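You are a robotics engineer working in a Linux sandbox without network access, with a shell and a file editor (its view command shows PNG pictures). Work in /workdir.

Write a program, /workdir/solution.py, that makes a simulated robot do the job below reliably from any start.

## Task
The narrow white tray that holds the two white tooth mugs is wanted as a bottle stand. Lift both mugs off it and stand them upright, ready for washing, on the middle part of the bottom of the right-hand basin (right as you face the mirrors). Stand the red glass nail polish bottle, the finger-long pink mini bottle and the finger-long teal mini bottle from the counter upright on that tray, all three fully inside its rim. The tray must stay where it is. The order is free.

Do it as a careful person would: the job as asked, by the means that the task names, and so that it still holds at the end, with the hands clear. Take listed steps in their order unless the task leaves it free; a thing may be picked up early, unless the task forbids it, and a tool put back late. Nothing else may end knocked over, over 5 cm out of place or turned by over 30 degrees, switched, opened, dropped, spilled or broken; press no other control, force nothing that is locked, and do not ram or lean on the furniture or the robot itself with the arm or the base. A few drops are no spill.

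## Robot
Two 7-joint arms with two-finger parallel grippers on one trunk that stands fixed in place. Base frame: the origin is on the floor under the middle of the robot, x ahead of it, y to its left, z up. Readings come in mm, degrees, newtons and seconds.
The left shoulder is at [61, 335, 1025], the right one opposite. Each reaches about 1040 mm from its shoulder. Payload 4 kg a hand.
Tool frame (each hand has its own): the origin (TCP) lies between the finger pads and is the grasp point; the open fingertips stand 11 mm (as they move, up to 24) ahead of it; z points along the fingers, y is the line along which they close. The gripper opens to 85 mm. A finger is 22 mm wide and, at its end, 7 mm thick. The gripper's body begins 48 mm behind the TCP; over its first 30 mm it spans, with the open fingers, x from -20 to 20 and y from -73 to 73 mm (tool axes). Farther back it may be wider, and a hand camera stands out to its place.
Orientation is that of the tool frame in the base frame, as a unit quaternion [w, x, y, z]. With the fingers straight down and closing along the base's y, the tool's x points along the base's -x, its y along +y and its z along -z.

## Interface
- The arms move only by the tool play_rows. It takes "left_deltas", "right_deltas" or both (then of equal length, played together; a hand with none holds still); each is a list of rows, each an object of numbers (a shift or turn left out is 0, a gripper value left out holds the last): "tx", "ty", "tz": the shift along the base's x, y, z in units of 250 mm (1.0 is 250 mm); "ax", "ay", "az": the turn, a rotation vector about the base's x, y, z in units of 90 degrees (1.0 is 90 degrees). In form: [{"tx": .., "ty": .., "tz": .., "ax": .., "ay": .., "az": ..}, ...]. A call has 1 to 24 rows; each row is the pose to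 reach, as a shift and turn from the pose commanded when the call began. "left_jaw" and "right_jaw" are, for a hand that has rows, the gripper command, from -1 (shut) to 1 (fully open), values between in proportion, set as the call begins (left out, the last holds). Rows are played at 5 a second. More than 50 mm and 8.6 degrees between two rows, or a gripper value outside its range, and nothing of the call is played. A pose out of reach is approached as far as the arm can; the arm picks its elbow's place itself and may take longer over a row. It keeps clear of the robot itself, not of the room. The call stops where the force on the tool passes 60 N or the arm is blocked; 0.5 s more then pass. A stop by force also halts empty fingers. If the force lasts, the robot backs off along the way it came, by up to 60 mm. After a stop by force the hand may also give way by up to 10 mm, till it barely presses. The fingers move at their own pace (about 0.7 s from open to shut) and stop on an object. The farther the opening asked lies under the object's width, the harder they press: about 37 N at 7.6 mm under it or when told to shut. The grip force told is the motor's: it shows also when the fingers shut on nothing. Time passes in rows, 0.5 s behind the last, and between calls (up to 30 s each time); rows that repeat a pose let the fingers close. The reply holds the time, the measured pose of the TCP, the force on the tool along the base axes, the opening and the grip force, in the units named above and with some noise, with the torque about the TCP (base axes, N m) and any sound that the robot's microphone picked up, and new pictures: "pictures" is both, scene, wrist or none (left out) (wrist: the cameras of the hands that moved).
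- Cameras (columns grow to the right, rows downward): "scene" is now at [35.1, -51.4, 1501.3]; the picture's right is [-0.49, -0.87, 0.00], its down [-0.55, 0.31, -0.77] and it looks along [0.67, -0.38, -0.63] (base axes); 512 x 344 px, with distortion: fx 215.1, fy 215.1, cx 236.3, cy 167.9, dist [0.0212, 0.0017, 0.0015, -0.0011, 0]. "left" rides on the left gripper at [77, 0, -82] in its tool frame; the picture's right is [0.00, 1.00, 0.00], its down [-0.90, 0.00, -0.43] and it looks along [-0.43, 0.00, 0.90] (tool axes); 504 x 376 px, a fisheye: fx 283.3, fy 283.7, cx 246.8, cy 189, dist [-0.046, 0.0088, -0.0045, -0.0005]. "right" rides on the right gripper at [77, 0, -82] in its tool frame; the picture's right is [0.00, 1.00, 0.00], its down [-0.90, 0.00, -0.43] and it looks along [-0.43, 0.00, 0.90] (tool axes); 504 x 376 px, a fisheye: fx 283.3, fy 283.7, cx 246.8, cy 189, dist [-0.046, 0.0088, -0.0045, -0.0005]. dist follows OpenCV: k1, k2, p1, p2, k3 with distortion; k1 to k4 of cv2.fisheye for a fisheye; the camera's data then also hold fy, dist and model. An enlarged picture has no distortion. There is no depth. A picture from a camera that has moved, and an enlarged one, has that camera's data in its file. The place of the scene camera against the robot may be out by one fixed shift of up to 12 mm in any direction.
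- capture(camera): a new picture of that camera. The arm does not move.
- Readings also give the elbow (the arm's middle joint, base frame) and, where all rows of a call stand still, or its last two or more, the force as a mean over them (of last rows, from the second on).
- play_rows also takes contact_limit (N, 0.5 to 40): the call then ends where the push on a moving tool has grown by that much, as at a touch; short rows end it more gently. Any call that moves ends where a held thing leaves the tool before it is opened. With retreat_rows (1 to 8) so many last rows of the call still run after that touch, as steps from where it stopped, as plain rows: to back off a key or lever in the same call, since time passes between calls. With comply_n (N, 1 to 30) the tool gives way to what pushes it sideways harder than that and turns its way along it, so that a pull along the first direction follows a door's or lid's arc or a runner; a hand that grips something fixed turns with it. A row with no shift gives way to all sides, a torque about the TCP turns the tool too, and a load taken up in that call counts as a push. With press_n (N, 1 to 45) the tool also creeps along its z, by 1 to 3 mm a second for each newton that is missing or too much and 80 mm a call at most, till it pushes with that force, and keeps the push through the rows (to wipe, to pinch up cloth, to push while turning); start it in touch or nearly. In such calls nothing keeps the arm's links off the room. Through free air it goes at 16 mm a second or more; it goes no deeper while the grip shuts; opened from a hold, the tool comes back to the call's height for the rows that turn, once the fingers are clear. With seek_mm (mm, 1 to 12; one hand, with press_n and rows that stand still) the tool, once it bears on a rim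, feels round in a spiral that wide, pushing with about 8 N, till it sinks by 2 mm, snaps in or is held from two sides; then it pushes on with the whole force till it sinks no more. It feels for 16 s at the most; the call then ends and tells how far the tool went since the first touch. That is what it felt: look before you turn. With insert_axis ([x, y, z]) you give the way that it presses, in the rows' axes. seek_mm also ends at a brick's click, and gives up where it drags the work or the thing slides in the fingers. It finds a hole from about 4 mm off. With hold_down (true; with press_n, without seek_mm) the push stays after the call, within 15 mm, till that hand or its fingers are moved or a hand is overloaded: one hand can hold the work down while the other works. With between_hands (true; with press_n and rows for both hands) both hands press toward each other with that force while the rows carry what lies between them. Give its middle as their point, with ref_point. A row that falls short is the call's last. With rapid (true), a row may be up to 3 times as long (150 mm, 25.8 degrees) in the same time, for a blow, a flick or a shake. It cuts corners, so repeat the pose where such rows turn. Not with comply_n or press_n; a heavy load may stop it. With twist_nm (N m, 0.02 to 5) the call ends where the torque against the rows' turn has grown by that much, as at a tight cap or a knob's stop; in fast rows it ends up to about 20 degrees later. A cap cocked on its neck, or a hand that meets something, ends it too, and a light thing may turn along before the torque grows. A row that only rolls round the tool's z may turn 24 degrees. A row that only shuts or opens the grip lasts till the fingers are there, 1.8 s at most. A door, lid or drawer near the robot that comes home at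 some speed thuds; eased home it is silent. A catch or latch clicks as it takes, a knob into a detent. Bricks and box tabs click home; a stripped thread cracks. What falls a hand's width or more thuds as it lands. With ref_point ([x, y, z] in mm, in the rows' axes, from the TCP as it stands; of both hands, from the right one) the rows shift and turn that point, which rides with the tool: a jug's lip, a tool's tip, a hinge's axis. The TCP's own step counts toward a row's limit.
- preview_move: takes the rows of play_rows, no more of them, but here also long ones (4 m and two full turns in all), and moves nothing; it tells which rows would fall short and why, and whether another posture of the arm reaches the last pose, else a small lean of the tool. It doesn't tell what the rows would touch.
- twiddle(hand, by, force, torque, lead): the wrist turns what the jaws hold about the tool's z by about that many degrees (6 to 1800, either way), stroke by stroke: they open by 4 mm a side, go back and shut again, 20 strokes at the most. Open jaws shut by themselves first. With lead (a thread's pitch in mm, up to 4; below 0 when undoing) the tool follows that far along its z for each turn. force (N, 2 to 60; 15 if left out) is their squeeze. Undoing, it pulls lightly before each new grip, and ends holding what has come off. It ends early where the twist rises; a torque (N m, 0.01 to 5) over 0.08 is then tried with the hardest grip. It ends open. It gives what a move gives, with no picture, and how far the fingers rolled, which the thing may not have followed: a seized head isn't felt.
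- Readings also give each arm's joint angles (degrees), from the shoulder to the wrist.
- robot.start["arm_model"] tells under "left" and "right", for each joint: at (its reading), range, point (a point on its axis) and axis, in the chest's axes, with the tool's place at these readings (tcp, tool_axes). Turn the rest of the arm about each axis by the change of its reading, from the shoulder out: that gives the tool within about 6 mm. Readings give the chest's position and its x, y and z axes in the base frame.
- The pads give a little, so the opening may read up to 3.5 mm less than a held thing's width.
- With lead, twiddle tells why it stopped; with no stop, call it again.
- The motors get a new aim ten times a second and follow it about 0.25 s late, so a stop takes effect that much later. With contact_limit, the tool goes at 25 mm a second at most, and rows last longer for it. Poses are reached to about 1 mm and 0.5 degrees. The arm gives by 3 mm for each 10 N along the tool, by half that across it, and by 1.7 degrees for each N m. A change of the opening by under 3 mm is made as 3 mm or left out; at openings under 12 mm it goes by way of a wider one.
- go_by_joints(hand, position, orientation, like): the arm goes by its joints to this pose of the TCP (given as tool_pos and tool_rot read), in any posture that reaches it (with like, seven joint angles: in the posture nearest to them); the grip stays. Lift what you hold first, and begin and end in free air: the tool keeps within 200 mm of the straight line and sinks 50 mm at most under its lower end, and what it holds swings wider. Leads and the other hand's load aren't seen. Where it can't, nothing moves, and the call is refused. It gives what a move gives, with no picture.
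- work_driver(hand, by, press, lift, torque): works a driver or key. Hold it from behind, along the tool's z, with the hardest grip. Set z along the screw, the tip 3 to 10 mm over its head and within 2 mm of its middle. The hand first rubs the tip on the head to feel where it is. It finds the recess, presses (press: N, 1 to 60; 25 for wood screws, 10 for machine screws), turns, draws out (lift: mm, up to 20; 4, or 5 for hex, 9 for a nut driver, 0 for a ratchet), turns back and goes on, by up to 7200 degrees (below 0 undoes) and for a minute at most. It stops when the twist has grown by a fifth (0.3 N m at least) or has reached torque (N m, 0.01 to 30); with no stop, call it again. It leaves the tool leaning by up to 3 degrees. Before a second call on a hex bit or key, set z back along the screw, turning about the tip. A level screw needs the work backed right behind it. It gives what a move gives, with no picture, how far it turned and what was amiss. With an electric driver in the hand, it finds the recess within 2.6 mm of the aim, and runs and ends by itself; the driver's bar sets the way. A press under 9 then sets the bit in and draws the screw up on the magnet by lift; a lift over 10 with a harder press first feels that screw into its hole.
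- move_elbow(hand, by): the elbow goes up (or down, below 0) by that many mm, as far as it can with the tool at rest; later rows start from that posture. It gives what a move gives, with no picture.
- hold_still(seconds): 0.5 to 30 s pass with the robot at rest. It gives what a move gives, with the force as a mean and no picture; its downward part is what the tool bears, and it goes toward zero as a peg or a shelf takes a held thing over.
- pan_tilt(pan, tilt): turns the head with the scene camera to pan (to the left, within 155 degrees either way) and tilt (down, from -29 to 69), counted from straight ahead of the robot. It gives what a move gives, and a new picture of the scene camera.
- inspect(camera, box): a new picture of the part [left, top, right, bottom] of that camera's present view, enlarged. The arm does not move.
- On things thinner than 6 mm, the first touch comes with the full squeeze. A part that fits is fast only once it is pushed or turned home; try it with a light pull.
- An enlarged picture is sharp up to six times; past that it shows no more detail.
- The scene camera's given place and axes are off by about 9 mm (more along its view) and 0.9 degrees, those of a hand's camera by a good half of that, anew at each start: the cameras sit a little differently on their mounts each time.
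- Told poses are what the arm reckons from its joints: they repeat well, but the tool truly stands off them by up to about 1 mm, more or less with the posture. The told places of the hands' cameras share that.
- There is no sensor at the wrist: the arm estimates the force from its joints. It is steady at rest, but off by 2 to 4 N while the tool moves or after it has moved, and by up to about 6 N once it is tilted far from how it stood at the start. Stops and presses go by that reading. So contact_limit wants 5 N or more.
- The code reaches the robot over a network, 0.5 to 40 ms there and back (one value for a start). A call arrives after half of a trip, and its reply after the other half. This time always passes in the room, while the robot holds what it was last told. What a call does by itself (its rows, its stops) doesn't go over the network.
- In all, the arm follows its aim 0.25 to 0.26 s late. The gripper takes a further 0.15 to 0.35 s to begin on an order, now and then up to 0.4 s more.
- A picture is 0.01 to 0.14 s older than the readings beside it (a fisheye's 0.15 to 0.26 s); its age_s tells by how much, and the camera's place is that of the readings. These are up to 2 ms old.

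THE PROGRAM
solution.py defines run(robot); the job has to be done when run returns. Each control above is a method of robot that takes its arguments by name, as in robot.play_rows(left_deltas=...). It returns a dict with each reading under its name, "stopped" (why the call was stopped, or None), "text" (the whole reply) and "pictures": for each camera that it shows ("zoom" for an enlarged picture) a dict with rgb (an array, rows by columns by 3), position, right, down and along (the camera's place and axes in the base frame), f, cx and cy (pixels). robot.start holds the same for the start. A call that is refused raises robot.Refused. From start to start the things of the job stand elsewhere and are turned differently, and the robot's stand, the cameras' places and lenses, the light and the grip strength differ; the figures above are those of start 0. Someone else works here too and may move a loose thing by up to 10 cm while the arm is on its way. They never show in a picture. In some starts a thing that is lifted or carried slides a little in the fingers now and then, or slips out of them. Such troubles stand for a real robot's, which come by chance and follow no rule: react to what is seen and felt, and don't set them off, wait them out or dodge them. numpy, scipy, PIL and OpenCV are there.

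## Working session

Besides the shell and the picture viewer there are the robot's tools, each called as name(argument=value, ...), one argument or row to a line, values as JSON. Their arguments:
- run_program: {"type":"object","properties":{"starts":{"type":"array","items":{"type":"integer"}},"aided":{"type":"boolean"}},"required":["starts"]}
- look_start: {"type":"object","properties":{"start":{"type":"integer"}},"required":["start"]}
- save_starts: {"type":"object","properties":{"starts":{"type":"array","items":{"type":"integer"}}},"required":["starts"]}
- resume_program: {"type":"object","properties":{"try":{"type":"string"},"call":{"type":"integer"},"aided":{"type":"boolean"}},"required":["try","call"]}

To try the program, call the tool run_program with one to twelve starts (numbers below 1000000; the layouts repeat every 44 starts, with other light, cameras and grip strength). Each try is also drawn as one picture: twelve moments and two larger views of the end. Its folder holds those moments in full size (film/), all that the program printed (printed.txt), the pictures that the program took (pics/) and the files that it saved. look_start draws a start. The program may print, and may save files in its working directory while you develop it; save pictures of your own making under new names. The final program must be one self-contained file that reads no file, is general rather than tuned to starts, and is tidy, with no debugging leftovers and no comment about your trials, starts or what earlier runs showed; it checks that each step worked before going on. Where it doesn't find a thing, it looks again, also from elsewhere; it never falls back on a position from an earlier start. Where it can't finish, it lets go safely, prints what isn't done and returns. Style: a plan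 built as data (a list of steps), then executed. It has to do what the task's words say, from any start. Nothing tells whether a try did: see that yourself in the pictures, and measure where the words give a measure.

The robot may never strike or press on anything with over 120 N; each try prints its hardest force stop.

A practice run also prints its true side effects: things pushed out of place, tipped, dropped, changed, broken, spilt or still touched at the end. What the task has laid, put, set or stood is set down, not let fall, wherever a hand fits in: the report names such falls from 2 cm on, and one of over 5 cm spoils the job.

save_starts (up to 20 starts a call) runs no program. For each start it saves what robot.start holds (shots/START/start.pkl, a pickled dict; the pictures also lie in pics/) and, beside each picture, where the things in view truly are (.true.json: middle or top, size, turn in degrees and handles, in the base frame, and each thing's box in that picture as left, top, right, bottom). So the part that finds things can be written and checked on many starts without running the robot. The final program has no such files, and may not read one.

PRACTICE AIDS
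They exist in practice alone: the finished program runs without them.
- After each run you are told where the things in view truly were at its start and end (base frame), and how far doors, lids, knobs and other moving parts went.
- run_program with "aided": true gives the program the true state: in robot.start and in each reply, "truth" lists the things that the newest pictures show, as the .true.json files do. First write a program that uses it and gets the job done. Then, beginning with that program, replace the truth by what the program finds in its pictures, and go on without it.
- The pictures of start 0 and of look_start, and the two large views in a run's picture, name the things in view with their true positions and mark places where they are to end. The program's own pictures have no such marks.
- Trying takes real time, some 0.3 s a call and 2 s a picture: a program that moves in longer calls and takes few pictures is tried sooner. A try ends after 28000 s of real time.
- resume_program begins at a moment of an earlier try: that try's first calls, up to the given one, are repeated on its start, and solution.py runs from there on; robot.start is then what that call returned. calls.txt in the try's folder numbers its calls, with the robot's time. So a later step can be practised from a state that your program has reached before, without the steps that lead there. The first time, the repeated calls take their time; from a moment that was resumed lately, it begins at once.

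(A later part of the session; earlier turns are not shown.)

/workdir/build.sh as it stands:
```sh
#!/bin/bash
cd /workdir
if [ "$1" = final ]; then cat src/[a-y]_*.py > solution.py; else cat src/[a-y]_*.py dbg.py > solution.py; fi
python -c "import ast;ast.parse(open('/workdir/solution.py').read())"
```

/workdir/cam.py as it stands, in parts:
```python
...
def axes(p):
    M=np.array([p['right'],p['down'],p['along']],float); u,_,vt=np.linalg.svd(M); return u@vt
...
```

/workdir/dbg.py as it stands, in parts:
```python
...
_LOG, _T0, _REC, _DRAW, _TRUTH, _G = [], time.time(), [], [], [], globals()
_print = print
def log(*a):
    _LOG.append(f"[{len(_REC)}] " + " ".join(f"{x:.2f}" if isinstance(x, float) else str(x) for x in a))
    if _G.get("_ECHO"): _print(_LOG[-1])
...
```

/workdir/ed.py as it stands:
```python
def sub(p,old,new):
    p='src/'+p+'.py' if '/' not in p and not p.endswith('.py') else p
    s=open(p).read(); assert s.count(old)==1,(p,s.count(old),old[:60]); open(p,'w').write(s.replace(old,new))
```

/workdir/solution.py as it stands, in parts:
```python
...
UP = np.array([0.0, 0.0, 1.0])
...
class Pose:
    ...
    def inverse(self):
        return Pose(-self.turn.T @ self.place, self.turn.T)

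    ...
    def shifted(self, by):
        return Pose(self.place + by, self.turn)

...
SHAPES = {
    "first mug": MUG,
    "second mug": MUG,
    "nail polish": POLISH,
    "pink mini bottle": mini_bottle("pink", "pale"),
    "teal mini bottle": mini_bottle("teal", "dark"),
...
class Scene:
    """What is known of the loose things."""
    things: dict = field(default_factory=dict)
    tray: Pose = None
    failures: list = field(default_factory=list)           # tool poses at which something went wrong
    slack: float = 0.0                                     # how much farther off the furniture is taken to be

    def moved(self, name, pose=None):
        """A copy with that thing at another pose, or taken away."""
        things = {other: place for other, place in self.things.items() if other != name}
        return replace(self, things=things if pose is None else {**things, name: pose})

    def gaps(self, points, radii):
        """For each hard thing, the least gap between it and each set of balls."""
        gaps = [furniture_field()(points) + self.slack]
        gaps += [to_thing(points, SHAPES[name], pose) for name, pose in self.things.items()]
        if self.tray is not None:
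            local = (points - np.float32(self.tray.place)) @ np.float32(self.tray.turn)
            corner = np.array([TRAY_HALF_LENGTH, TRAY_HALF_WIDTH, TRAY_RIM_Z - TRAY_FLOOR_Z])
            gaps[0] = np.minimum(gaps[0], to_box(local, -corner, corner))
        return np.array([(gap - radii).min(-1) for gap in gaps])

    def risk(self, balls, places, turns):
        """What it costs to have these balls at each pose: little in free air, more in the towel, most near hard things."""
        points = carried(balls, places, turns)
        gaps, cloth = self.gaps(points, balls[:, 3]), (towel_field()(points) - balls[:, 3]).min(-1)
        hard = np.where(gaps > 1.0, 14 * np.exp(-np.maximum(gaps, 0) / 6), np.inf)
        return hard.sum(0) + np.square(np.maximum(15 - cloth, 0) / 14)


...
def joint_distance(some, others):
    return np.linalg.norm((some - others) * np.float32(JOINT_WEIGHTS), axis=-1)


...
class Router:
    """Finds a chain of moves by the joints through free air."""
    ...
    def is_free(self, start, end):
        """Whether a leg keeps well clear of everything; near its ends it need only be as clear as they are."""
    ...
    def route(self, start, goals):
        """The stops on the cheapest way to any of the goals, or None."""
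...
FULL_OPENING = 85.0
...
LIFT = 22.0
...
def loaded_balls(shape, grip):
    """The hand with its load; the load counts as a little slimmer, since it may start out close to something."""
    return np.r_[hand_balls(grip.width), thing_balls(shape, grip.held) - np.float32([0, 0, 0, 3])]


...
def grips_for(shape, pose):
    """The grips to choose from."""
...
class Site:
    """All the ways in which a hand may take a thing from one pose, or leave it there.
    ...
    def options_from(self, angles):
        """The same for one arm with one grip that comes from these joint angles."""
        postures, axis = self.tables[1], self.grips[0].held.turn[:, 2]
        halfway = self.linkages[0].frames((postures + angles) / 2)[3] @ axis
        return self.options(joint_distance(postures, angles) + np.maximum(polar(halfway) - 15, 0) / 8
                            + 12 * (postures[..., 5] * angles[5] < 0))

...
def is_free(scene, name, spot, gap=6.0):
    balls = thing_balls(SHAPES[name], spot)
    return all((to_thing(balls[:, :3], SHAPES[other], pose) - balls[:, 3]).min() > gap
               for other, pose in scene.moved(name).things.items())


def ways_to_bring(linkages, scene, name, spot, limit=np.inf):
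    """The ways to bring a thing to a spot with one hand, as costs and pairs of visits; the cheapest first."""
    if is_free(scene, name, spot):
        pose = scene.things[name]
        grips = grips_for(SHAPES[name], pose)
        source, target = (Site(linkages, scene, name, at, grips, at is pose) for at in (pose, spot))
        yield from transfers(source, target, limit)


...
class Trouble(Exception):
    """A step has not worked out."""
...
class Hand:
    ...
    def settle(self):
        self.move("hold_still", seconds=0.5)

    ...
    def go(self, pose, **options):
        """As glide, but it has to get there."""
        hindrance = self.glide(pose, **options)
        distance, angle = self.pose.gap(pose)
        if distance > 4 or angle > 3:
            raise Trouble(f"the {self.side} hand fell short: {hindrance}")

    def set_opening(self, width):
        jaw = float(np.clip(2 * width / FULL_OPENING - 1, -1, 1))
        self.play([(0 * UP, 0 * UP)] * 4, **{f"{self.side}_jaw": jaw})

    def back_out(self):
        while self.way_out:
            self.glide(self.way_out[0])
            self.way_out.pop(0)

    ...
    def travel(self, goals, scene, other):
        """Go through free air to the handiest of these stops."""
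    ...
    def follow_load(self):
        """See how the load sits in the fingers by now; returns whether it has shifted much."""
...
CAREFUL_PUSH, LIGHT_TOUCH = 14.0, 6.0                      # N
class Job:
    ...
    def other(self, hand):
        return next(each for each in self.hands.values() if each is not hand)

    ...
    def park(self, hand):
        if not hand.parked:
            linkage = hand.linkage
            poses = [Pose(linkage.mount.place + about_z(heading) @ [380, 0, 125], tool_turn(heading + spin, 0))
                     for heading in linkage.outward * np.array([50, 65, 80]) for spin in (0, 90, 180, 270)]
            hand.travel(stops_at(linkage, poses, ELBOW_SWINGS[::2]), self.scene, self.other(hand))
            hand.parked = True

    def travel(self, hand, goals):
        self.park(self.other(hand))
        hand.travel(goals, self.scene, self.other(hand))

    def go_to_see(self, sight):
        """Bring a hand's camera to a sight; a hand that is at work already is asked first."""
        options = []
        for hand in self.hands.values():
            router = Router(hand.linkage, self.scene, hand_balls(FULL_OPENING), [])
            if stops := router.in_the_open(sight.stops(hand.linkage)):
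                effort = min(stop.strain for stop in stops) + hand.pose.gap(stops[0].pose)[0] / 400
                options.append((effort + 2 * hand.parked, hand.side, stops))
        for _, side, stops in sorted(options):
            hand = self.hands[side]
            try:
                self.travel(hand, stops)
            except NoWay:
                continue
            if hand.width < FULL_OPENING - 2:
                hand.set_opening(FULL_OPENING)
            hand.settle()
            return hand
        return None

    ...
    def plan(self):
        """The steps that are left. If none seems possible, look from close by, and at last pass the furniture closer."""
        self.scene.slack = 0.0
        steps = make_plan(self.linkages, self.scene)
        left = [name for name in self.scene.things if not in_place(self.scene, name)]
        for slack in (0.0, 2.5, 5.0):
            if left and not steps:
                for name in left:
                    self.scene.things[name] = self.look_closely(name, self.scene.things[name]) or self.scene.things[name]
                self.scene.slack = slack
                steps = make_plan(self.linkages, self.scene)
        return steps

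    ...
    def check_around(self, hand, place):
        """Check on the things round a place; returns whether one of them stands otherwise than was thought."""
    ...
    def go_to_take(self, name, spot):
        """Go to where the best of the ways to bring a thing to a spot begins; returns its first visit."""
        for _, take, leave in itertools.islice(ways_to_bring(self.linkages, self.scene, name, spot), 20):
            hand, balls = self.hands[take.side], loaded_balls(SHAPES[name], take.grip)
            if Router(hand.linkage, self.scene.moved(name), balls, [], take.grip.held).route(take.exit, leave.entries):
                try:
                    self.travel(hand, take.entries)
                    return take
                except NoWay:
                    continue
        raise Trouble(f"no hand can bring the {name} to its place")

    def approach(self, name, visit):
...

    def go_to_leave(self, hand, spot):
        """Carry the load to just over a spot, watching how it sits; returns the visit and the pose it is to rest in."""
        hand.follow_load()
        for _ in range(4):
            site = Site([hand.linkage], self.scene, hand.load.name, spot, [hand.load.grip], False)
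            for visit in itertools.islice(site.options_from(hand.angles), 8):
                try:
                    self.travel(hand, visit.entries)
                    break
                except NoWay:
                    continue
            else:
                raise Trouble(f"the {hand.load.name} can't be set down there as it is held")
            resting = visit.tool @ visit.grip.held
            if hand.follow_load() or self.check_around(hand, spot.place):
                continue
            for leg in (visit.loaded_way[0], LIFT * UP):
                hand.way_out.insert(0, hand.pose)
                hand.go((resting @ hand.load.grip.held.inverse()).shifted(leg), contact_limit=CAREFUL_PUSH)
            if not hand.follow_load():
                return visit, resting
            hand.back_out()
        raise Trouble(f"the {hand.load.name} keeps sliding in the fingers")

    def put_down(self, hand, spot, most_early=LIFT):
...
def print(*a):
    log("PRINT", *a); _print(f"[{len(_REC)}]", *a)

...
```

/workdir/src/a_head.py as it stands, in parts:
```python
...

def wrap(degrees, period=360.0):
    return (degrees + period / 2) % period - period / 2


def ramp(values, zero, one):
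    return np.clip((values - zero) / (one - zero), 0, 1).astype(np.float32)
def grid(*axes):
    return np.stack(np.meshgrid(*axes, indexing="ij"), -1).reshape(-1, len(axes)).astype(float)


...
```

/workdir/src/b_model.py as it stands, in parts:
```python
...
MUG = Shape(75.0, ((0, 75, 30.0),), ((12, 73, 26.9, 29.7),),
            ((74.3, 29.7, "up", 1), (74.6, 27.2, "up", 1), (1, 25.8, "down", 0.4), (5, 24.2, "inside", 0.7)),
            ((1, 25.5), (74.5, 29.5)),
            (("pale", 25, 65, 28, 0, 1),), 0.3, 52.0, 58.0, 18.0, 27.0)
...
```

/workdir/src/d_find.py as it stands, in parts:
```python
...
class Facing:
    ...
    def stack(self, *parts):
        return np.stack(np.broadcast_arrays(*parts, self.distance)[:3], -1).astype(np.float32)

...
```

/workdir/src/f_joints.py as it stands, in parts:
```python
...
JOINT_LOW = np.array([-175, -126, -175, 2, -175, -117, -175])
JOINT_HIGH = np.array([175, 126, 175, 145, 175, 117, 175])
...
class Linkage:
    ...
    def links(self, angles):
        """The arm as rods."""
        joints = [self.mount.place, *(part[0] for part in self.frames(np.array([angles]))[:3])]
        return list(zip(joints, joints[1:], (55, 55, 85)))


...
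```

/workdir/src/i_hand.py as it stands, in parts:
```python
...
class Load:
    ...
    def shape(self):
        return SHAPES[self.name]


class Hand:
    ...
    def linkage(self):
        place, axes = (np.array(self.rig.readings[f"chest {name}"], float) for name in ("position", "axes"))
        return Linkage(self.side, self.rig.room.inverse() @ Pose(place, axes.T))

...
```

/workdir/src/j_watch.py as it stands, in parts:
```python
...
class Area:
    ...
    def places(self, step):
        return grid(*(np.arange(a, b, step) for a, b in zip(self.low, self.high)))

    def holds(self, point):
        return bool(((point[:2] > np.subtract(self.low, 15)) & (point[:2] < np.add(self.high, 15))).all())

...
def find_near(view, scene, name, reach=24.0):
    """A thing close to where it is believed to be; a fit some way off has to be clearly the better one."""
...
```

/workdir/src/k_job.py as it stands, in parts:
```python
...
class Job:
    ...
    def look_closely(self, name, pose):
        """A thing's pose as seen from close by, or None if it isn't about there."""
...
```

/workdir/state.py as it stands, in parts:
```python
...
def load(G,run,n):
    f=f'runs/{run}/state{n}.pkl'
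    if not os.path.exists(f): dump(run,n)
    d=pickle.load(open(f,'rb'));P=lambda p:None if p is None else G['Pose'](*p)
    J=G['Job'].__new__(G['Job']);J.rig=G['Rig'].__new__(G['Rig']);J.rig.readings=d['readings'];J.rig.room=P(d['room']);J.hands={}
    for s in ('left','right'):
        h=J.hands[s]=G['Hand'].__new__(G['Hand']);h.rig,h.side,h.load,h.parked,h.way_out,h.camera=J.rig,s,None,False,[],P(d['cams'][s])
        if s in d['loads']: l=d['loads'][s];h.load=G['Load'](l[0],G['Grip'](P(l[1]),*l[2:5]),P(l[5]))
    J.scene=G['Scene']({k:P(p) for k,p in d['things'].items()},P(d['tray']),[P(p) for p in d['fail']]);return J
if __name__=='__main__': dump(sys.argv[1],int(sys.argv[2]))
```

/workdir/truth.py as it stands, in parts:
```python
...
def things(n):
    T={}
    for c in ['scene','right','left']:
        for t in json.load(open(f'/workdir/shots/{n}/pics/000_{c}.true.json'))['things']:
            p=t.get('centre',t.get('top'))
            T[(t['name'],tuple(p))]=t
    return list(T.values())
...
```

```bash
cd /workdir && cp -r src src_old7 && cat > e1.py <<'EOF'
from ed import sub
sub('e_space', '''    slack: float = 0.0  ''', '''    impasses: list = field(default_factory=list)           # pairs of places between which no route was found
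    slack: float = 0.0  ''')
sub('h_plan', '''    if is_free(scene, name, spot):
        pose = scene.things[name]
        grips = grips_for(SHAPES[name], pose)
''', '''    pose = scene.things[name]
    barred = any(np.allclose((pose.place, spot.place), ends, atol=15) for ends in scene.impasses)
    if is_free(scene, name, spot) and not barred:
        grips = grips_for(SHAPES[name], pose)
''')
sub('k_job', '''                self.scene.slack = slack
''', '''                self.scene.slack, self.scene.impasses = slack, []
''')
sub('k_job', '''        for _, take, leave in itertools.islice(ways_to_bring(self.linkages, self.scene, name, spot), 20):
            hand, balls = self.hands[take.side], loaded_balls(SHAPES[name], take.grip)
            if Router(hand.linkage, self.scene.moved(name), balls, [], take.grip.held).route(take.exit, leave.entries):
                try:
                    self.travel(hand, take.entries)
                    return take
                except NoWay:
                    continue
        raise Trouble(f"no hand can bring the {name} to its place")
''', '''        tried = []
        for _, take, leave in itertools.islice(ways_to_bring(self.linkages, self.scene, name, spot), 150):
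            hand, postures = self.hands[take.side], np.array([take.exit.angles, leave.entries[0].angles])
            if len(tried) > 15 or any(joint_distance(postures, others).max() < 0.6 for others in tried):
                continue
            tried.append(postures)
            balls = loaded_balls(SHAPES[name], take.grip)
            router = Router(hand.linkage, self.scene.moved(name), balls, [], take.grip.held)
            if router.route(take.exit, leave.entries) and self.manages(hand, take.entries):
                return take
        self.scene.impasses.append((self.scene.things[name].place, spot.place))
        raise Trouble(f"no hand can bring the {name} to its place")
''')
sub('k_job', '''    def travel(self, hand, goals):
        self.park(self.other(hand))
        hand.travel(goals, self.scene, self.other(hand))
''', '''    def manages(self, hand, goals):
        """Go to one of these stops, with the other hand out of the way; returns whether there was a way."""
        try:
            self.park(self.other(hand))
            hand.travel(goals, self.scene, self.other(hand))
        except NoWay:
            return False
        return True
''')
sub('k_job', '''            hand = self.hands[side]
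            try:
                self.travel(hand, stops)
            except NoWay:
                continue
            if hand.width < FULL_OPENING - 2:
                hand.set_opening(FULL_OPENING)
            hand.settle()
            return hand
''', '''            if self.manages(hand := self.hands[side], stops):
                if hand.width < FULL_OPENING - 2:
                    hand.set_opening(FULL_OPENING)
                hand.settle()
                return hand
''')
sub('k_job', '''    def go_to_leave(self, hand, spot):
        """Carry the load to just over a spot, watching how it sits; returns the visit and the pose it is to rest in."""
        hand.follow_load()
        for _ in range(4):
            site = Site([hand.linkage], self.scene, hand.load.name, spot, [hand.load.grip], False)
            for visit in itertools.islice(site.options_from(hand.angles), 8):
                try:
                    self.travel(hand, visit.entries)
                    break
                except NoWay:
                    continue
            else:
                raise Trouble(f"the {hand.load.name} can't be set down there as it is held")
            resting = visit.tool @ visit.grip.held
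            if hand.follow_load() or self.check_around(hand, spot.place):
                continue
            for leg in (visit.loaded_way[0], LIFT * UP):
                hand.way_out.insert(0, hand.pose)
                hand.go((resting @ hand.load.grip.held.inverse()).shifted(leg), contact_limit=CAREFUL_PUSH)
            if not hand.follow_load():
                return visit, resting
            hand.back_out()
        raise Trouble(f"the {hand.load.name} keeps sliding in the fingers")
''', '''    def carry(self, hand, spot):
        """Go to where the best way to leave the load on a spot begins; returns that visit."""
        site = Site([hand.linkage], self.scene, hand.load.name, spot, [hand.load.grip], False)
        for visit in itertools.islice(site.options_from(hand.angles), 8):
            if self.manages(hand, visit.entries):
                return visit
        raise Trouble(f"the {hand.load.name} can't be set down there as it is held")

    def go_to_leave(self, hand, spot):
        """Bring the load just over a spot, anew if it slides much; returns the visit and the pose it is to rest in."""
        hand.follow_load()
        for tries_left in (3, 2, 1, 0):
            visit = self.carry(hand, spot)
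            resting = visit.tool @ visit.grip.held
            if (hand.follow_load() or self.check_around(hand, spot.place)) and tries_left:
                continue
            for leg in (visit.loaded_way[0], LIFT * UP):
                hand.way_out.insert(0, hand.pose)
                hand.go((resting @ hand.load.grip.held.inverse()).shifted(leg), contact_limit=CAREFUL_PUSH)
            if not (hand.follow_load() and tries_left):
                break
        return visit, resting
''')
EOF
python e1.py && grep -n "self.travel\|\.travel(" src/*.py; ./build.sh; python - <<'EOF'
import re
print([ (i+1,len(l)) for i,l in enumerate(open('/workdir/solution.py').read().split('# ========')[0].splitlines()) if len(l)>120])
EOF
sed -i "s/\[P(p) for p in d\['fail'\]\]);return J/[P(p) for p in d['fail']]);J.tray_range=195;return J/" state.py; cat lay.py | head -20
```

```text
src/k_job.py:60:            hand.travel(stops_at(linkage, poses, ELBOW_SWINGS[::2]), self.scene, self.other(hand))
src/k_job.py:67:            hand.travel(goals, self.scene, self.other(hand))
[(282, 129), (524, 131), (708, 121), (749, 121), (760, 130), (824, 123), (865, 130), (984, 123), (986, 121), (1072, 122), (1096, 121), (1646, 121), (2023, 124), (2062, 121), (2069, 121)]
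from dev import *
NAME={'nail polish':'nail polish','mini body lotion bottle':'pink mini bottle','mini shampoo bottle':'teal mini bottle'}
def layout(n):
    room=true_room(n);inv=room.inverse();sc=Scene();mugs=[]
    for t in truth.things(n):
        if 'centre' not in t: continue
        p=inv.apply(t['centre'])
        if t['name'] in NAME: sc.things[NAME[t['name']]]=flat_pose(p[0],p[1],0,COUNTER_Z)
        if t['name']=='tooth mug': mugs.append(flat_pose(p[0],p[1],0,TRAY_FLOOR_Z))
        if t['name']=='mug tray': sc.tray=flat_pose(p[0],p[1],t['yaw']+90-azimuth(room.turn[:,0]),TRAY_FLOOR_Z)
    for k,m in zip(MUGS,mugs): sc.things[k]=m
    for k,p in zip(BOTTLES,[(100,-480),(0,-420),(120,-380)]): sc.things.setdefault(k,flat_pose(*p,0,COUNTER_Z))
    chest=inv@flat_pose(0,0,0,1025)
    return sc,[Linkage(s,chest) for s in('left','right')]
def desc(v):
    z=v.tool.turn[:,2];x=v.tool.turn[:,0]
    return f"{v.side[0].upper()}{'r' if v.grip.surcharge==4 else ' '}t{polar(-z):3.0f}{'u' if x[2]<=0 else 'o'} h{azimuth(z) if polar(-z)>1 else azimuth(-x):5.0f} c{v.cost:4.1f} s{min(e.strain for e in v.entries):3.1f}"
```

```bash
cd /workdir && awk 'length>120 {print FILENAME":"FNR": "$0}' src/*.py; python -m pyflakes --version 2>/dev/null; python -m flake8 --version 2>/dev/null; python -m pylint --version 2>/dev/null
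```

```text
src/c_view.py:113:         return (np.clip(agree, -0.3, 1.25) * seen).sum(-1) / (0.75 * seen.sum(-1) + 0.2 * shown.sum(-1) + 0.03 * agree.shape[-1])
src/d_find.py:148:         return self.feet + np.concatenate(points, 1) @ self.axes, np.concatenate(tangents, 1) @ self.axes, np.concatenate(shown, 1)
src/e_space.py:90:         self.table = np.stack([exact(np.float32(grid([u], *axes[1:]))) for u in axes[0]]).reshape([len(a) for a in axes])
src/e_space.py:131:     balls += [(x, y, z, 9) for x in (-5, 5) for y, z in np.linspace((half + 25.7, tip - 51), (30 + 0.4 * width, -85), 3)]
src/e_space.py:142:               np.r_[grid([-14, 14], [half + 8, half + 34], [tip - 44, tip - 54]), grid([-14, 14], [25, 40 + 0.4 * width], [-88])],
src/e_space.py:206:         """What it costs to have these balls at each pose: little in free air, more in the towel, most near hard things."""
src/f_joints.py:35:         elbow = (along * axis)[:, None] + np.cos(swing) * up[:, None] + np.sin(swing) * self.outward * np.cross(up, axis)[:, None]
src/f_joints.py:154:         angles = np.linspace(start, goal, 500) + np.random.default_rng(0).normal(0, [15, 15, 15, 20, 20, 20, 10], (500, 7))
src/f_joints.py:156:         fine = (((angles > JOINT_LOW + 10) & (angles < JOINT_HIGH - 10)).all(1) & (np.abs(angles[:, [1, 5]]) > 12).all(1)
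src/g_visit.py:45:     tip = np.array([np.sign(tilt) * (span / 2 - 11 * np.cos(lean)), side * (inner + width / 2 - 0.8), MUG.height - depth])
src/g_visit.py:69:             for height, width, play, depth, surcharge in holds for tilt in (40, 50, 60, 75, 90, 110) for side in (1, -1)]
src/i_hand.py:204:         router = Router(self.linkage, scene, balls, other.linkage.links(other.angles), self.load and self.load.grip.held)
src/k_job.py:128:             finds = [find_near(view, self.scene, name) for tile, view in views if tile.holds(self.scene.things[name].place)]
src/k_job.py:167:         """The steps that are left. If none seems possible, look from close by, and at last pass the furniture closer."""
src/k_job.py:174:                     self.scene.things[name] = self.look_closely(name, self.scene.things[name]) or self.scene.things[name]
```

```bash
cd /workdir && cat > e2.py <<'EOF'
from ed import sub
sub('c_view', '''        return (np.clip(agree, -0.3, 1.25) * seen).sum(-1) / (0.75 * seen.sum(-1) + 0.2 * shown.sum(-1) + 0.03 * agree.shape[-1])
''', '''        expected = 0.75 * seen.sum(-1) + 0.2 * shown.sum(-1) + 0.03 * agree.shape[-1]
        return (np.clip(agree, -0.3, 1.25) * seen).sum(-1) / expected
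''')
sub('d_find', '''        return self.feet + np.concatenate(points, 1) @ self.axes, np.concatenate(tangents, 1) @ self.axes, np.concatenate(shown, 1)
''', '''        points, tangents, shown = (np.concatenate(parts, 1) for parts in (points, tangents, shown))
        return self.feet + points @ self.axes, tangents @ self.axes, shown
''')
sub('e_space', '''        self.table = np.stack([exact(np.float32(grid([u], *axes[1:]))) for u in axes[0]]).reshape([len(a) for a in axes])
''', '''        slices = [exact(np.float32(grid([u], *axes[1:]))) for u in axes[0]]
        self.table = np.reshape(slices, [len(axis) for axis in axes])
''')
sub('e_space', '''    balls += [(x, y, z, 9) for x in (-5, 5) for y, z in np.linspace((half + 25.7, tip - 51), (30 + 0.4 * width, -85), 3)]
''', '''    knuckle = np.linspace((half + 25.7, tip - 51), (30 + 0.4 * width, -85), 3)
    balls += [(x, y, z, 9) for x in (-5, 5) for y, z in knuckle]
''')
sub('e_space', '''              np.r_[grid([-14, 14], [half + 8, half + 34], [tip - 44, tip - 54]), grid([-14, 14], [25, 40 + 0.4 * width], [-88])],
''', '''              np.r_[grid([-14, 14], [half + 8, half + 34], [tip - 44, tip - 54]),
                    grid([-14, 14], [25, 40 + 0.4 * width], [-88])],
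''')
sub('e_space', '''"""What it costs to have these balls at each pose: little in free air, more in the towel, most near hard things."""''',
 '''"""The cost of having these balls at each pose: little in free air, more in the towel, most by hard things."""''')
sub('f_joints', '''        elbow = (along * axis)[:, None] + np.cos(swing) * up[:, None] + np.sin(swing) * self.outward * np.cross(up, axis)[:, None]
''', '''        out = self.outward * np.cross(up, axis)
        elbow = (along * axis)[:, None] + np.cos(swing) * up[:, None] + np.sin(swing) * out[:, None]
''')
sub('f_joints', '''        angles = np.linspace(start, goal, 500) + np.random.default_rng(0).normal(0, [15, 15, 15, 20, 20, 20, 10], (500, 7))
''', '''        scatter = np.random.default_rng(0).normal(0, [15, 15, 15, 20, 20, 20, 10], (500, 7))
        angles = np.linspace(start, goal, 500) + scatter
''')
sub('f_joints', '''        fine = (((angles > JOINT_LOW + 10) & (angles < JOINT_HIGH - 10)).all(1) & (np.abs(angles[:, [1, 5]]) > 12).all(1)
                & (places[:, 0] > -450) & (places[:, 2] > 1000) & (places[:, 2] < 1400))
''', '''        fine = (((angles > JOINT_LOW + 10) & (angles < JOINT_HIGH - 10)).all(1)
                & (np.abs(angles[:, [1, 5]]) > 12).all(1)
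                & (places[:, 0] > -450) & (places[:, 2] > 1000) & (places[:, 2] < 1400))
''')
sub('g_visit', '''    tip = np.array([np.sign(tilt) * (span / 2 - 11 * np.cos(lean)), side * (inner + width / 2 - 0.8), MUG.height - depth])
''', '''    tip = np.array([np.sign(tilt) * (span / 2 - 11 * np.cos(lean)), side * (inner + width / 2 - 0.8),
                    MUG.height - depth])
''')
sub('g_visit', '''            for height, width, play, depth, surcharge in holds for tilt in (40, 50, 60, 75, 90, 110) for side in (1, -1)]
''', '''            for height, width, play, depth, surcharge in holds
            for tilt in (40, 50, 60, 75, 90, 110) for side in (1, -1)]
''')
sub('i_hand', '''        router = Router(self.linkage, scene, balls, other.linkage.links(other.angles), self.load and self.load.grip.held)
''', '''        held = self.load.grip.held if self.load else None
        router = Router(self.linkage, scene, balls, other.linkage.links(other.angles), held)
''')
sub('k_job', '''            finds = [find_near(view, self.scene, name) for tile, view in views if tile.holds(self.scene.things[name].place)]
''', '''            place = self.scene.things[name].place
            finds = [find_near(view, self.scene, name) for tile, view in views if tile.holds(place)]
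''')
sub('k_job', '''"""The steps that are left. If none seems possible, look from close by, and at last pass the furniture closer."""''',
 '''"""The steps that are left. If none seems possible, look from close by, then pass the furniture closer."""''')
sub('k_job', '''                    self.scene.things[name] = self.look_closely(name, self.scene.things[name]) or self.scene.things[name]
''', '''                    if pose := self.look_closely(name, self.scene.things[name]):
                        self.scene.things[name] = pose
''')
EOF
python e2.py && awk 'length>120 {print FILENAME":"FNR": "$0}' src/*.py; ./build.sh
cat > unused.py <<'EOF'
import ast,re,sys,glob
src=''.join(open(f).read() for f in sorted(glob.glob('src/[a-y]_*.py')))
t=ast.parse(src)
names=[]
for n in ast.walk(t):
    if isinstance(n,(ast.FunctionDef,ast.ClassDef)): names.append(n.name)
for n in t.body:
    if isinstance(n,ast.Assign):
        for x in ast.walk(n.targets[0]):
            if isinstance(x,ast.Name): names.append(x.id)
    if isinstance(n,(ast.Import,ast.ImportFrom)): names+= [a.asname or a.name for a in n.names]
for n in names:
    if len(re.findall(r'\b'+n+r'\b',src))<2: print('unused',n)
for f in ast.walk(t):
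    if isinstance(f,ast.FunctionDef):
        st={x.id for x in ast.walk(f) if isinstance(x,ast.Name) and isinstance(x.ctx,ast.Store)}|{a.arg for a in f.args.args}
        ld={x.id for x in ast.walk(f) if isinstance(x,ast.Name) and isinstance(x.ctx,ast.Load)}
        u=[x for x in st-ld if x not in('_','self')]
        if u: print(f.name,u)
EOF
python unused.py
```

```text
unused wrap
unused __matmul__
unused __call__
look_at_tray ['_step']
```

```bash
cd /workdir && python - <<'EOF'
from ed import sub
sub('a_head','''def wrap(degrees, period=360.0):
    return (degrees + period / 2) % period - period / 2


''','')
sub('dbg.py','''_print = print
''','''_print = print
def wrap(degrees, period=360.0): return (degrees + period / 2) % period - period / 2
''')
EOF
grep -n "wrap(" dev.py summ.py holds.py | head; ./build.sh
```

```text
(no output)
```

run_program(
  starts=[50,77,54,68,46,47],
  aided=true,
)

```text
start 50: the program ran to its end; ended at 470 s after 258 calls; force stops 0; side effects: none; picture: runs/028_start50/film.png
truly, at the start (base frame, mm): tooth mug middle [780.0, -34.0, 967.0], turned 108.0 degrees; far basin top [612.0, -115.0, 827.0], turned 180.0 degrees; tooth mug middle [843.0, -13.0, 967.0], turned 108.0 degrees; mug tray middle [813.0, -23.0, 931.0], turned 108.0 degrees; mini body lotion bottle middle [635.0, -517.0, 859.0], turned 149.0 degrees; mug tray top [813.0, -23.0, 929.0], turned 108.0 degrees; mini shampoo bottle middle [577.0, -511.0, 859.0], turned 3.0 degrees; near basin pop-up plug middle [650.0, 575.0, 843.0], slid to -9.0 (shut -9.0, open 3.0); near tap lever middle [801.0, 571.0, 1051.0], turned to -0.0 degrees (shut 0.0, open 25.0); hand soap dispenser middle [822.0, 747.0, 992.0], turned -30.0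 degrees; cleaning rag middle [602.0, 230.0, 825.0], its own corners [[690.0, 251.0, 816.0], [532.0, 248.0, 816.0], [534.0, 197.0, 816.0], [684.0, 211.0, 816.0]], 53% lying open; soap tray middle [822.0, 772.0, 931.0], turned 180.0 degrees
truly, at the end (base frame, mm): tooth mug middle [645.0, -225.0, 864.0], turned 57.0 degrees; far basin top [612.0, -115.0, 827.0], turned 180.0 degrees; tooth mug middle [587.0, -161.0, 864.0], turned 19.0 degrees; nail polish middle [770.0, -29.0, 964.0], turned 175.0 degrees; mug tray middle [813.0, -23.0, 931.0], turned 108.0 degrees; mini body lotion bottle middle [862.0, -17.0, 975.0], turned -34.0 degrees; mug tray top [813.0, -23.0, 929.0], turned 108.0 degrees; mini shampoo bottle middle [812.0, -22.0, 975.0], turned 40.0 degrees
truly, parts that move: near basin pop-up plug slides from -9 (shut) to 3 (open) mm: -9 at the start, -9 to -9 on the way, -9 at the end; near tap lever turns from 0 (shut) to 25 (open) degrees: -0 at the start, -0 to -0 on the way, -0 at the end; far tap lever turns from 0 (shut) to 25 (open) degrees: -0 at the start, -0 to -0 on the way, -0 at the end; far basin pop-up plug slides from -9 (shut) to 3 (open) mm: -9 at the start, -9 to -9 on the way, -9 at the end; mirror door turns from 0 (shut) to 100 (open) degrees: 0 at the start, 0 to 0 on the way, 0 at the end; hair dryer button slides from 0 (shut) to 2 (open) mm: -0 at the start, -0 to -0 on the way, -0 at the end; hand soap pump slides from 0 (shut) to 13 (open) mm: -0 at the start, -0 to -0 on the way, -0 at the end; bathroom cleaner trigger turns from 0 (shut) to 20 (open) degrees: -0 at the start, -0 to -0 on the way, -0 at the end
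[258] Everything is in place.
calls 258 real 435s

start 77: the program ran to its end; ended at 493 s after 272 calls; force stops 0; side effects: none; picture: runs/028_start77/film.png
truly, at the start (base frame, mm): tooth mug middle [484.0, 644.0, 967.0], turned -142.0 degrees; far basin top [479.0, 387.0, 827.0], turned -135.0 degrees; tooth mug middle [443.0, 697.0, 967.0], turned -142.0 degrees; nail polish middle [866.0, 19.0, 848.0], turned -15.0 degrees; mug tray middle [462.0, 672.0, 931.0], turned -142.0 degrees; mini body lotion bottle middle [728.0, 194.0, 859.0], turned 165.0 degrees; mug tray top [462.0, 672.0, 929.0], turned -142.0 degrees; mini shampoo bottle middle [856.0, 87.0, 859.0], turned -126.0 degrees; far tap lever middle [616.0, 517.0, 1051.0], turned to -0.0 degrees (shut 0.0, open 25.0); hand towel middle [461.0, 755.0, 1220.0], its own corners [[452.0, 806.0, 982.0], [523.0, 665.0, 998.0], [426.0, 843.0, 1235.0], [367.0, 709.0, 1239.0]], 9% lying open; far basin pop-up plug middle [506.0, 414.0, 843.0], slid to -9.0 (shut -9.0, open 3.0); cleaning rag middle [227.0, 623.0, 825.0], its own corners [[275.0, 701.0, 816.0], [165.0, 587.0, 816.0], [202.0, 552.0, 816.0], [299.0, 668.0, 816.0]], 53% lying open
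truly, at the end (base frame, mm): tooth mug middle [578.0, 333.0, 864.0], turned 126.0 degrees; far basin top [479.0, 387.0, 827.0], turned -135.0 degrees; tooth mug middle [496.0, 339.0, 864.0], turned 125.0 degrees; nail polish middle [468.0, 677.0, 964.0], turned 28.0 degrees; mug tray middle [462.0, 672.0, 931.0], turned -142.0 degrees; mini body lotion bottle middle [423.0, 702.0, 975.0], turned -132.0 degrees; mug tray top [462.0, 672.0, 929.0], turned -142.0 degrees; mini shampoo bottle middle [481.0, 629.0, 975.0], turned -12.0 degrees; near tap lever middle [127.0, 1006.0, 1051.0], turned to -0.0 degrees (shut 0.0, open 25.0); near basin pop-up plug middle [18.0, 902.0, 843.0], slid to -9.0 (shut -9.0, open 3.0); big flush button middle [212.0, -632.0, 1044.0], slid to -0.0 (shut 0.0, open 5.0); cleaning rag middle [227.0, 623.0, 825.0], its own corners [[275.0, 701.0, 816.0], [165.0, 587.0, 816.0], [202.0, 552.0, 816.0], [299.0, 668.0, 816.0]], 53% lying open; toilet roll middle [377.0, -575.0, 794.0], turned 0.0 degrees; hand soap pump middle [20.0, 1136.0, 1081.0], slid to -0.0 (shut 0.0, open 13.0); hand towel middle [460.0, 756.0, 1220.0], its own corners [[452.0, 806.0, 982.0], [513.0, 669.0, 996.0], [425.0, 844.0, 1235.0], [371.0, 707.0, 1239.0]], 9% lying open
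truly, parts that move: far tap lever turns from 0 (shut) to 25 (open) degrees: -0 at the start, -0 to -0 on the way, -0 at the end; far basin pop-up plug slides from -9 (shut) to 3 (open) mm: -9 at the start, -9 to -9 on the way, -9 at the end; near basin pop-up plug slides from -9 (shut) to 3 (open) mm: -9 at the start, -9 to -9 on the way, -9 at the end; near tap lever turns from 0 (shut) to 25 (open) degrees: -0 at the start, -0 to -0 on the way, -0 at the end; hand soap pump slides from 0 (shut) to 13 (open) mm: -0 at the start, -0 to -0 on the way, -0 at the end; hair dryer button slides from 0 (shut) to 2 (open) mm: -0 at the start, -0 to -0 on the way, -0 at the end; big flush button slides from 0 (shut) to 5 (open) mm: -0 at the start, -0 to -0 on the way, -0 at the end; mirror door turns from 0 (shut) to 100 (open) degrees: 0 at the start, 0 to 0 on the way, 0 at the end
[132] the pink mini bottle isn't where it was expected
[272] Everything is in place.
calls 272 real 465s

start 54: the program ran to its end; ended at 430 s after 245 calls; force stops 0; side effects: none; picture: runs/028_start54/film.png
truly, at the start (base frame, mm): tooth mug middle [847.0, 141.0, 967.0], turned 156.0 degrees; far basin top [662.0, -15.0, 827.0], turned 180.0 degrees; tooth mug middle [874.0, 202.0, 967.0], turned 156.0 degrees; nail polish middle [723.0, -400.0, 848.0], turned 78.0 degrees; mug tray middle [861.0, 173.0, 931.0], turned 156.0 degrees; mini body lotion bottle middle [810.0, -544.0, 859.0], turned 145.0 degrees; mug tray top [861.0, 173.0, 929.0], turned 156.0 degrees; mini shampoo bottle middle [688.0, -329.0, 859.0], turned -99.0 degrees
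truly, at the end (base frame, mm): tooth mug middle [688.0, -127.0, 864.0], turned 176.0 degrees; far basin top [662.0, -15.0, 827.0], turned 180.0 degrees; tooth mug middle [633.0, -62.0, 864.0], turned 84.0 degrees; nail polish middle [866.0, 171.0, 964.0], turned 55.0 degrees; mug tray middle [861.0, 173.0, 931.0], turned 156.0 degrees; mini body lotion bottle middle [871.0, 220.0, 975.0], turned 171.0 degrees; mug tray top [861.0, 173.0, 929.0], turned 156.0 degrees; mini shampoo bottle middle [835.0, 136.0, 975.0], turned -152.0 degrees
truly, parts that move: far tap lever turns from 0 (shut) to 25 (open) degrees: -0 at the start, -0 to -0 on the way, -0 at the end; far basin pop-up plug slides from -9 (shut) to 3 (open) mm: -9 at the start, -9 to -9 on the way, -9 at the end; mirror door turns from 0 (shut) to 100 (open) degrees: 0 at the start, 0 to 0 on the way, 0 at the end; hair dryer button slides from 0 (shut) to 2 (open) mm: -0 at the start, -0 to -0 on the way, -0 at the end; near tap lever turns from 0 (shut) to 25 (open) degrees: -0 at the start, -0 to -0 on the way, -0 at the end; near basin pop-up plug slides from -9 (shut) to 3 (open) mm: -9 at the start, -9 to -9 on the way, -9 at the end; hand soap pump slides from 0 (shut) to 13 (open) mm: -0 at the start, -0 to -0 on the way, -0 at the end
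[245] Everything is in place.
calls 245 real 425s

start 68: the program ran to its end; ended at 397 s after 237 calls; force stops 0; side effects: none; picture: runs/028_start68/film.png
truly, at the start (base frame, mm): tooth mug middle [849.0, 18.0, 967.0], turned 38.0 degrees; far basin top [662.0, -165.0, 827.0], turned 180.0 degrees; tooth mug middle [891.0, -35.0, 967.0], turned 38.0 degrees; mug tray middle [871.0, -9.0, 931.0], turned 38.0 degrees; mini body lotion bottle middle [707.0, -617.0, 859.0], turned -70.0 degrees; mug tray top [871.0, -9.0, 929.0], turned 38.0 degrees; mini shampoo bottle middle [615.0, -491.0, 859.0], turned 19.0 degrees
truly, at the end (base frame, mm): tooth mug middle [687.0, -274.0, 864.0], turned 17.0 degrees; far basin top [662.0, -165.0, 827.0], turned 180.0 degrees; tooth mug middle [675.0, -62.0, 864.0], turned 89.0 degrees; nail polish middle [759.0, -472.0, 848.0], turned -30.0 degrees; mug tray middle [871.0, -9.0, 931.0], turned 38.0 degrees; mini body lotion bottle middle [906.0, -40.0, 975.0], turned 48.0 degrees; mug tray top [871.0, -9.0, 929.0], turned 38.0 degrees; mini shampoo bottle middle [861.0, -16.0, 975.0], turned -23.0 degrees
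truly, parts that move: far tap lever turns from 0 (shut) to 25 (open) degrees: -0 at the start, -0 to -0 on the way, -0 at the end; far basin pop-up plug slides from -9 (shut) to 3 (open) mm: -9 at the start, -9 to -9 on the way, -9 at the end; mirror door turns from 0 (shut) to 100 (open) degrees: 0 at the start, 0 to 0 on the way, 0 at the end; hair dryer button slides from 0 (shut) to 2 (open) mm: -0 at the start, -0 to -0 on the way, -0 at the end
[237] Not in place: nail polish
calls 237 real 418s

start 46: the program ran to its end; ended at 372 s after 212 calls; force stops 0; side effects: none; picture: runs/028_start46/film.png
truly, at the start (base frame, mm): tooth mug middle [895.0, -7.0, 967.0], turned -41.0 degrees; far basin top [662.0, -165.0, 827.0], turned -180.0 degrees; tooth mug middle [851.0, -57.0, 967.0], turned -41.0 degrees; nail polish middle [589.0, -491.0, 848.0], turned 87.0 degrees; mug tray middle [871.0, -33.0, 931.0], turned -41.0 degrees; mini body lotion bottle middle [600.0, -611.0, 859.0], turned 98.0 degrees; mug tray top [871.0, -33.0, 929.0], turned -41.0 degrees; mini shampoo bottle middle [782.0, -577.0, 859.0], turned 131.0 degrees; cleaning rag middle [652.0, 180.0, 825.0], its own corners [[740.0, 202.0, 816.0], [582.0, 198.0, 816.0], [584.0, 147.0, 816.0], [734.0, 161.0, 816.0]], 53% lying open
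truly, at the end (base frame, mm): tooth mug middle [639.0, -210.0, 864.0], turned -121.0 degrees; far basin top [662.0, -165.0, 827.0], turned -180.0 degrees; tooth mug middle [694.0, -271.0, 864.0], turned -114.0 degrees; nail polish middle [901.0, -5.0, 964.0], turned 56.0 degrees; mug tray middle [871.0, -33.0, 931.0], turned -41.0 degrees; mini body lotion bottle middle [869.0, -33.0, 975.0], turned 67.0 degrees; mug tray top [871.0, -33.0, 929.0], turned -41.0 degrees; mini shampoo bottle middle [827.0, -63.0, 975.0], turned 160.0 degrees
truly, parts that move: far tap lever turns from 0 (shut) to 25 (open) degrees: -0 at the start, -0 to -0 on the way, -0 at the end; far basin pop-up plug slides from -9 (shut) to 3 (open) mm: -9 at the start, -9 to -9 on the way, -9 at the end; near basin pop-up plug slides from -9 (shut) to 3 (open) mm: -9 at the start, -9 to -9 on the way, -9 at the end; hair dryer button slides from 0 (shut) to 2 (open) mm: -0 at the start, -0 to -0 on the way, -0 at the end; mirror door turns from 0 (shut) to 100 (open) degrees: 0 at the start, 0 to 0 on the way, 0 at the end
[212] Everything is in place.
calls 212 real 374s

start 47: the program ran to its end; ended at 420 s after 224 calls; force stops 0; side effects: none; picture: runs/028_start47/film.png
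truly, at the start (base frame, mm): tooth mug middle [854.0, -84.0, 967.0], turned -78.0 degrees; far basin top [612.0, -215.0, 827.0], turned 180.0 degrees; tooth mug middle [788.0, -98.0, 967.0], turned -78.0 degrees; nail polish middle [556.0, -587.0, 848.0], turned -72.0 degrees; mug tray middle [818.0, -91.0, 931.0], turned -78.0 degrees; mini body lotion bottle middle [563.0, -664.0, 859.0], turned 32.0 degrees; mini shampoo bottle middle [708.0, -669.0, 859.0], turned -94.0 degrees; cleaning rag middle [602.0, 130.0, 825.0], its own corners [[690.0, 151.0, 816.0], [532.0, 148.0, 816.0], [534.0, 97.0, 816.0], [684.0, 111.0, 816.0]], 53% lying open; hand towel middle [859.0, 58.0, 1220.0], its own corners [[890.0, 99.0, 982.0], [838.0, -42.0, 996.0], [897.0, 144.0, 1235.0], [761.0, 93.0, 1240.0]], 8% lying open; far basin pop-up plug middle [650.0, -215.0, 843.0], slid to -9.0 (shut -9.0, open 3.0); far tap lever middle [801.0, -220.0, 1051.0], turned to -0.0 degrees (shut 0.0, open 25.0)
truly, at the end (base frame, mm): tooth mug middle [587.0, -260.0, 864.0], turned 172.0 degrees; far basin top [612.0, -215.0, 827.0], turned 180.0 degrees; tooth mug middle [643.0, -323.0, 864.0], turned -139.0 degrees; nail polish middle [860.0, -75.0, 964.0], turned -30.0 degrees; mug tray middle [818.0, -91.0, 931.0], turned -78.0 degrees; mini body lotion bottle middle [820.0, -91.0, 975.0], turned 175.0 degrees; mug tray top [818.0, -91.0, 929.0], turned -78.0 degrees; mini shampoo bottle middle [777.0, -109.0, 975.0], turned -4.0 degrees
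truly, parts that move: far basin pop-up plug slides from -9 (shut) to 3 (open) mm: -9 at the start, -9 to -9 on the way, -9 at the end; far tap lever turns from 0 (shut) to 25 (open) degrees: -0 at the start, -0 to -0 on the way, -0 at the end; near tap lever turns from 0 (shut) to 25 (open) degrees: -0 at the start, -0 to -0 on the way, -0 at the end; hair dryer button slides from 0 (shut) to 2 (open) mm: -0 at the start, -0 to -0 on the way, -0 at the end; mirror door turns from 0 (shut) to 100 (open) degrees: 0 at the start, 0 to 0 on the way, 0 at the end
[224] Everything is in place.
calls 224 real 396s
```

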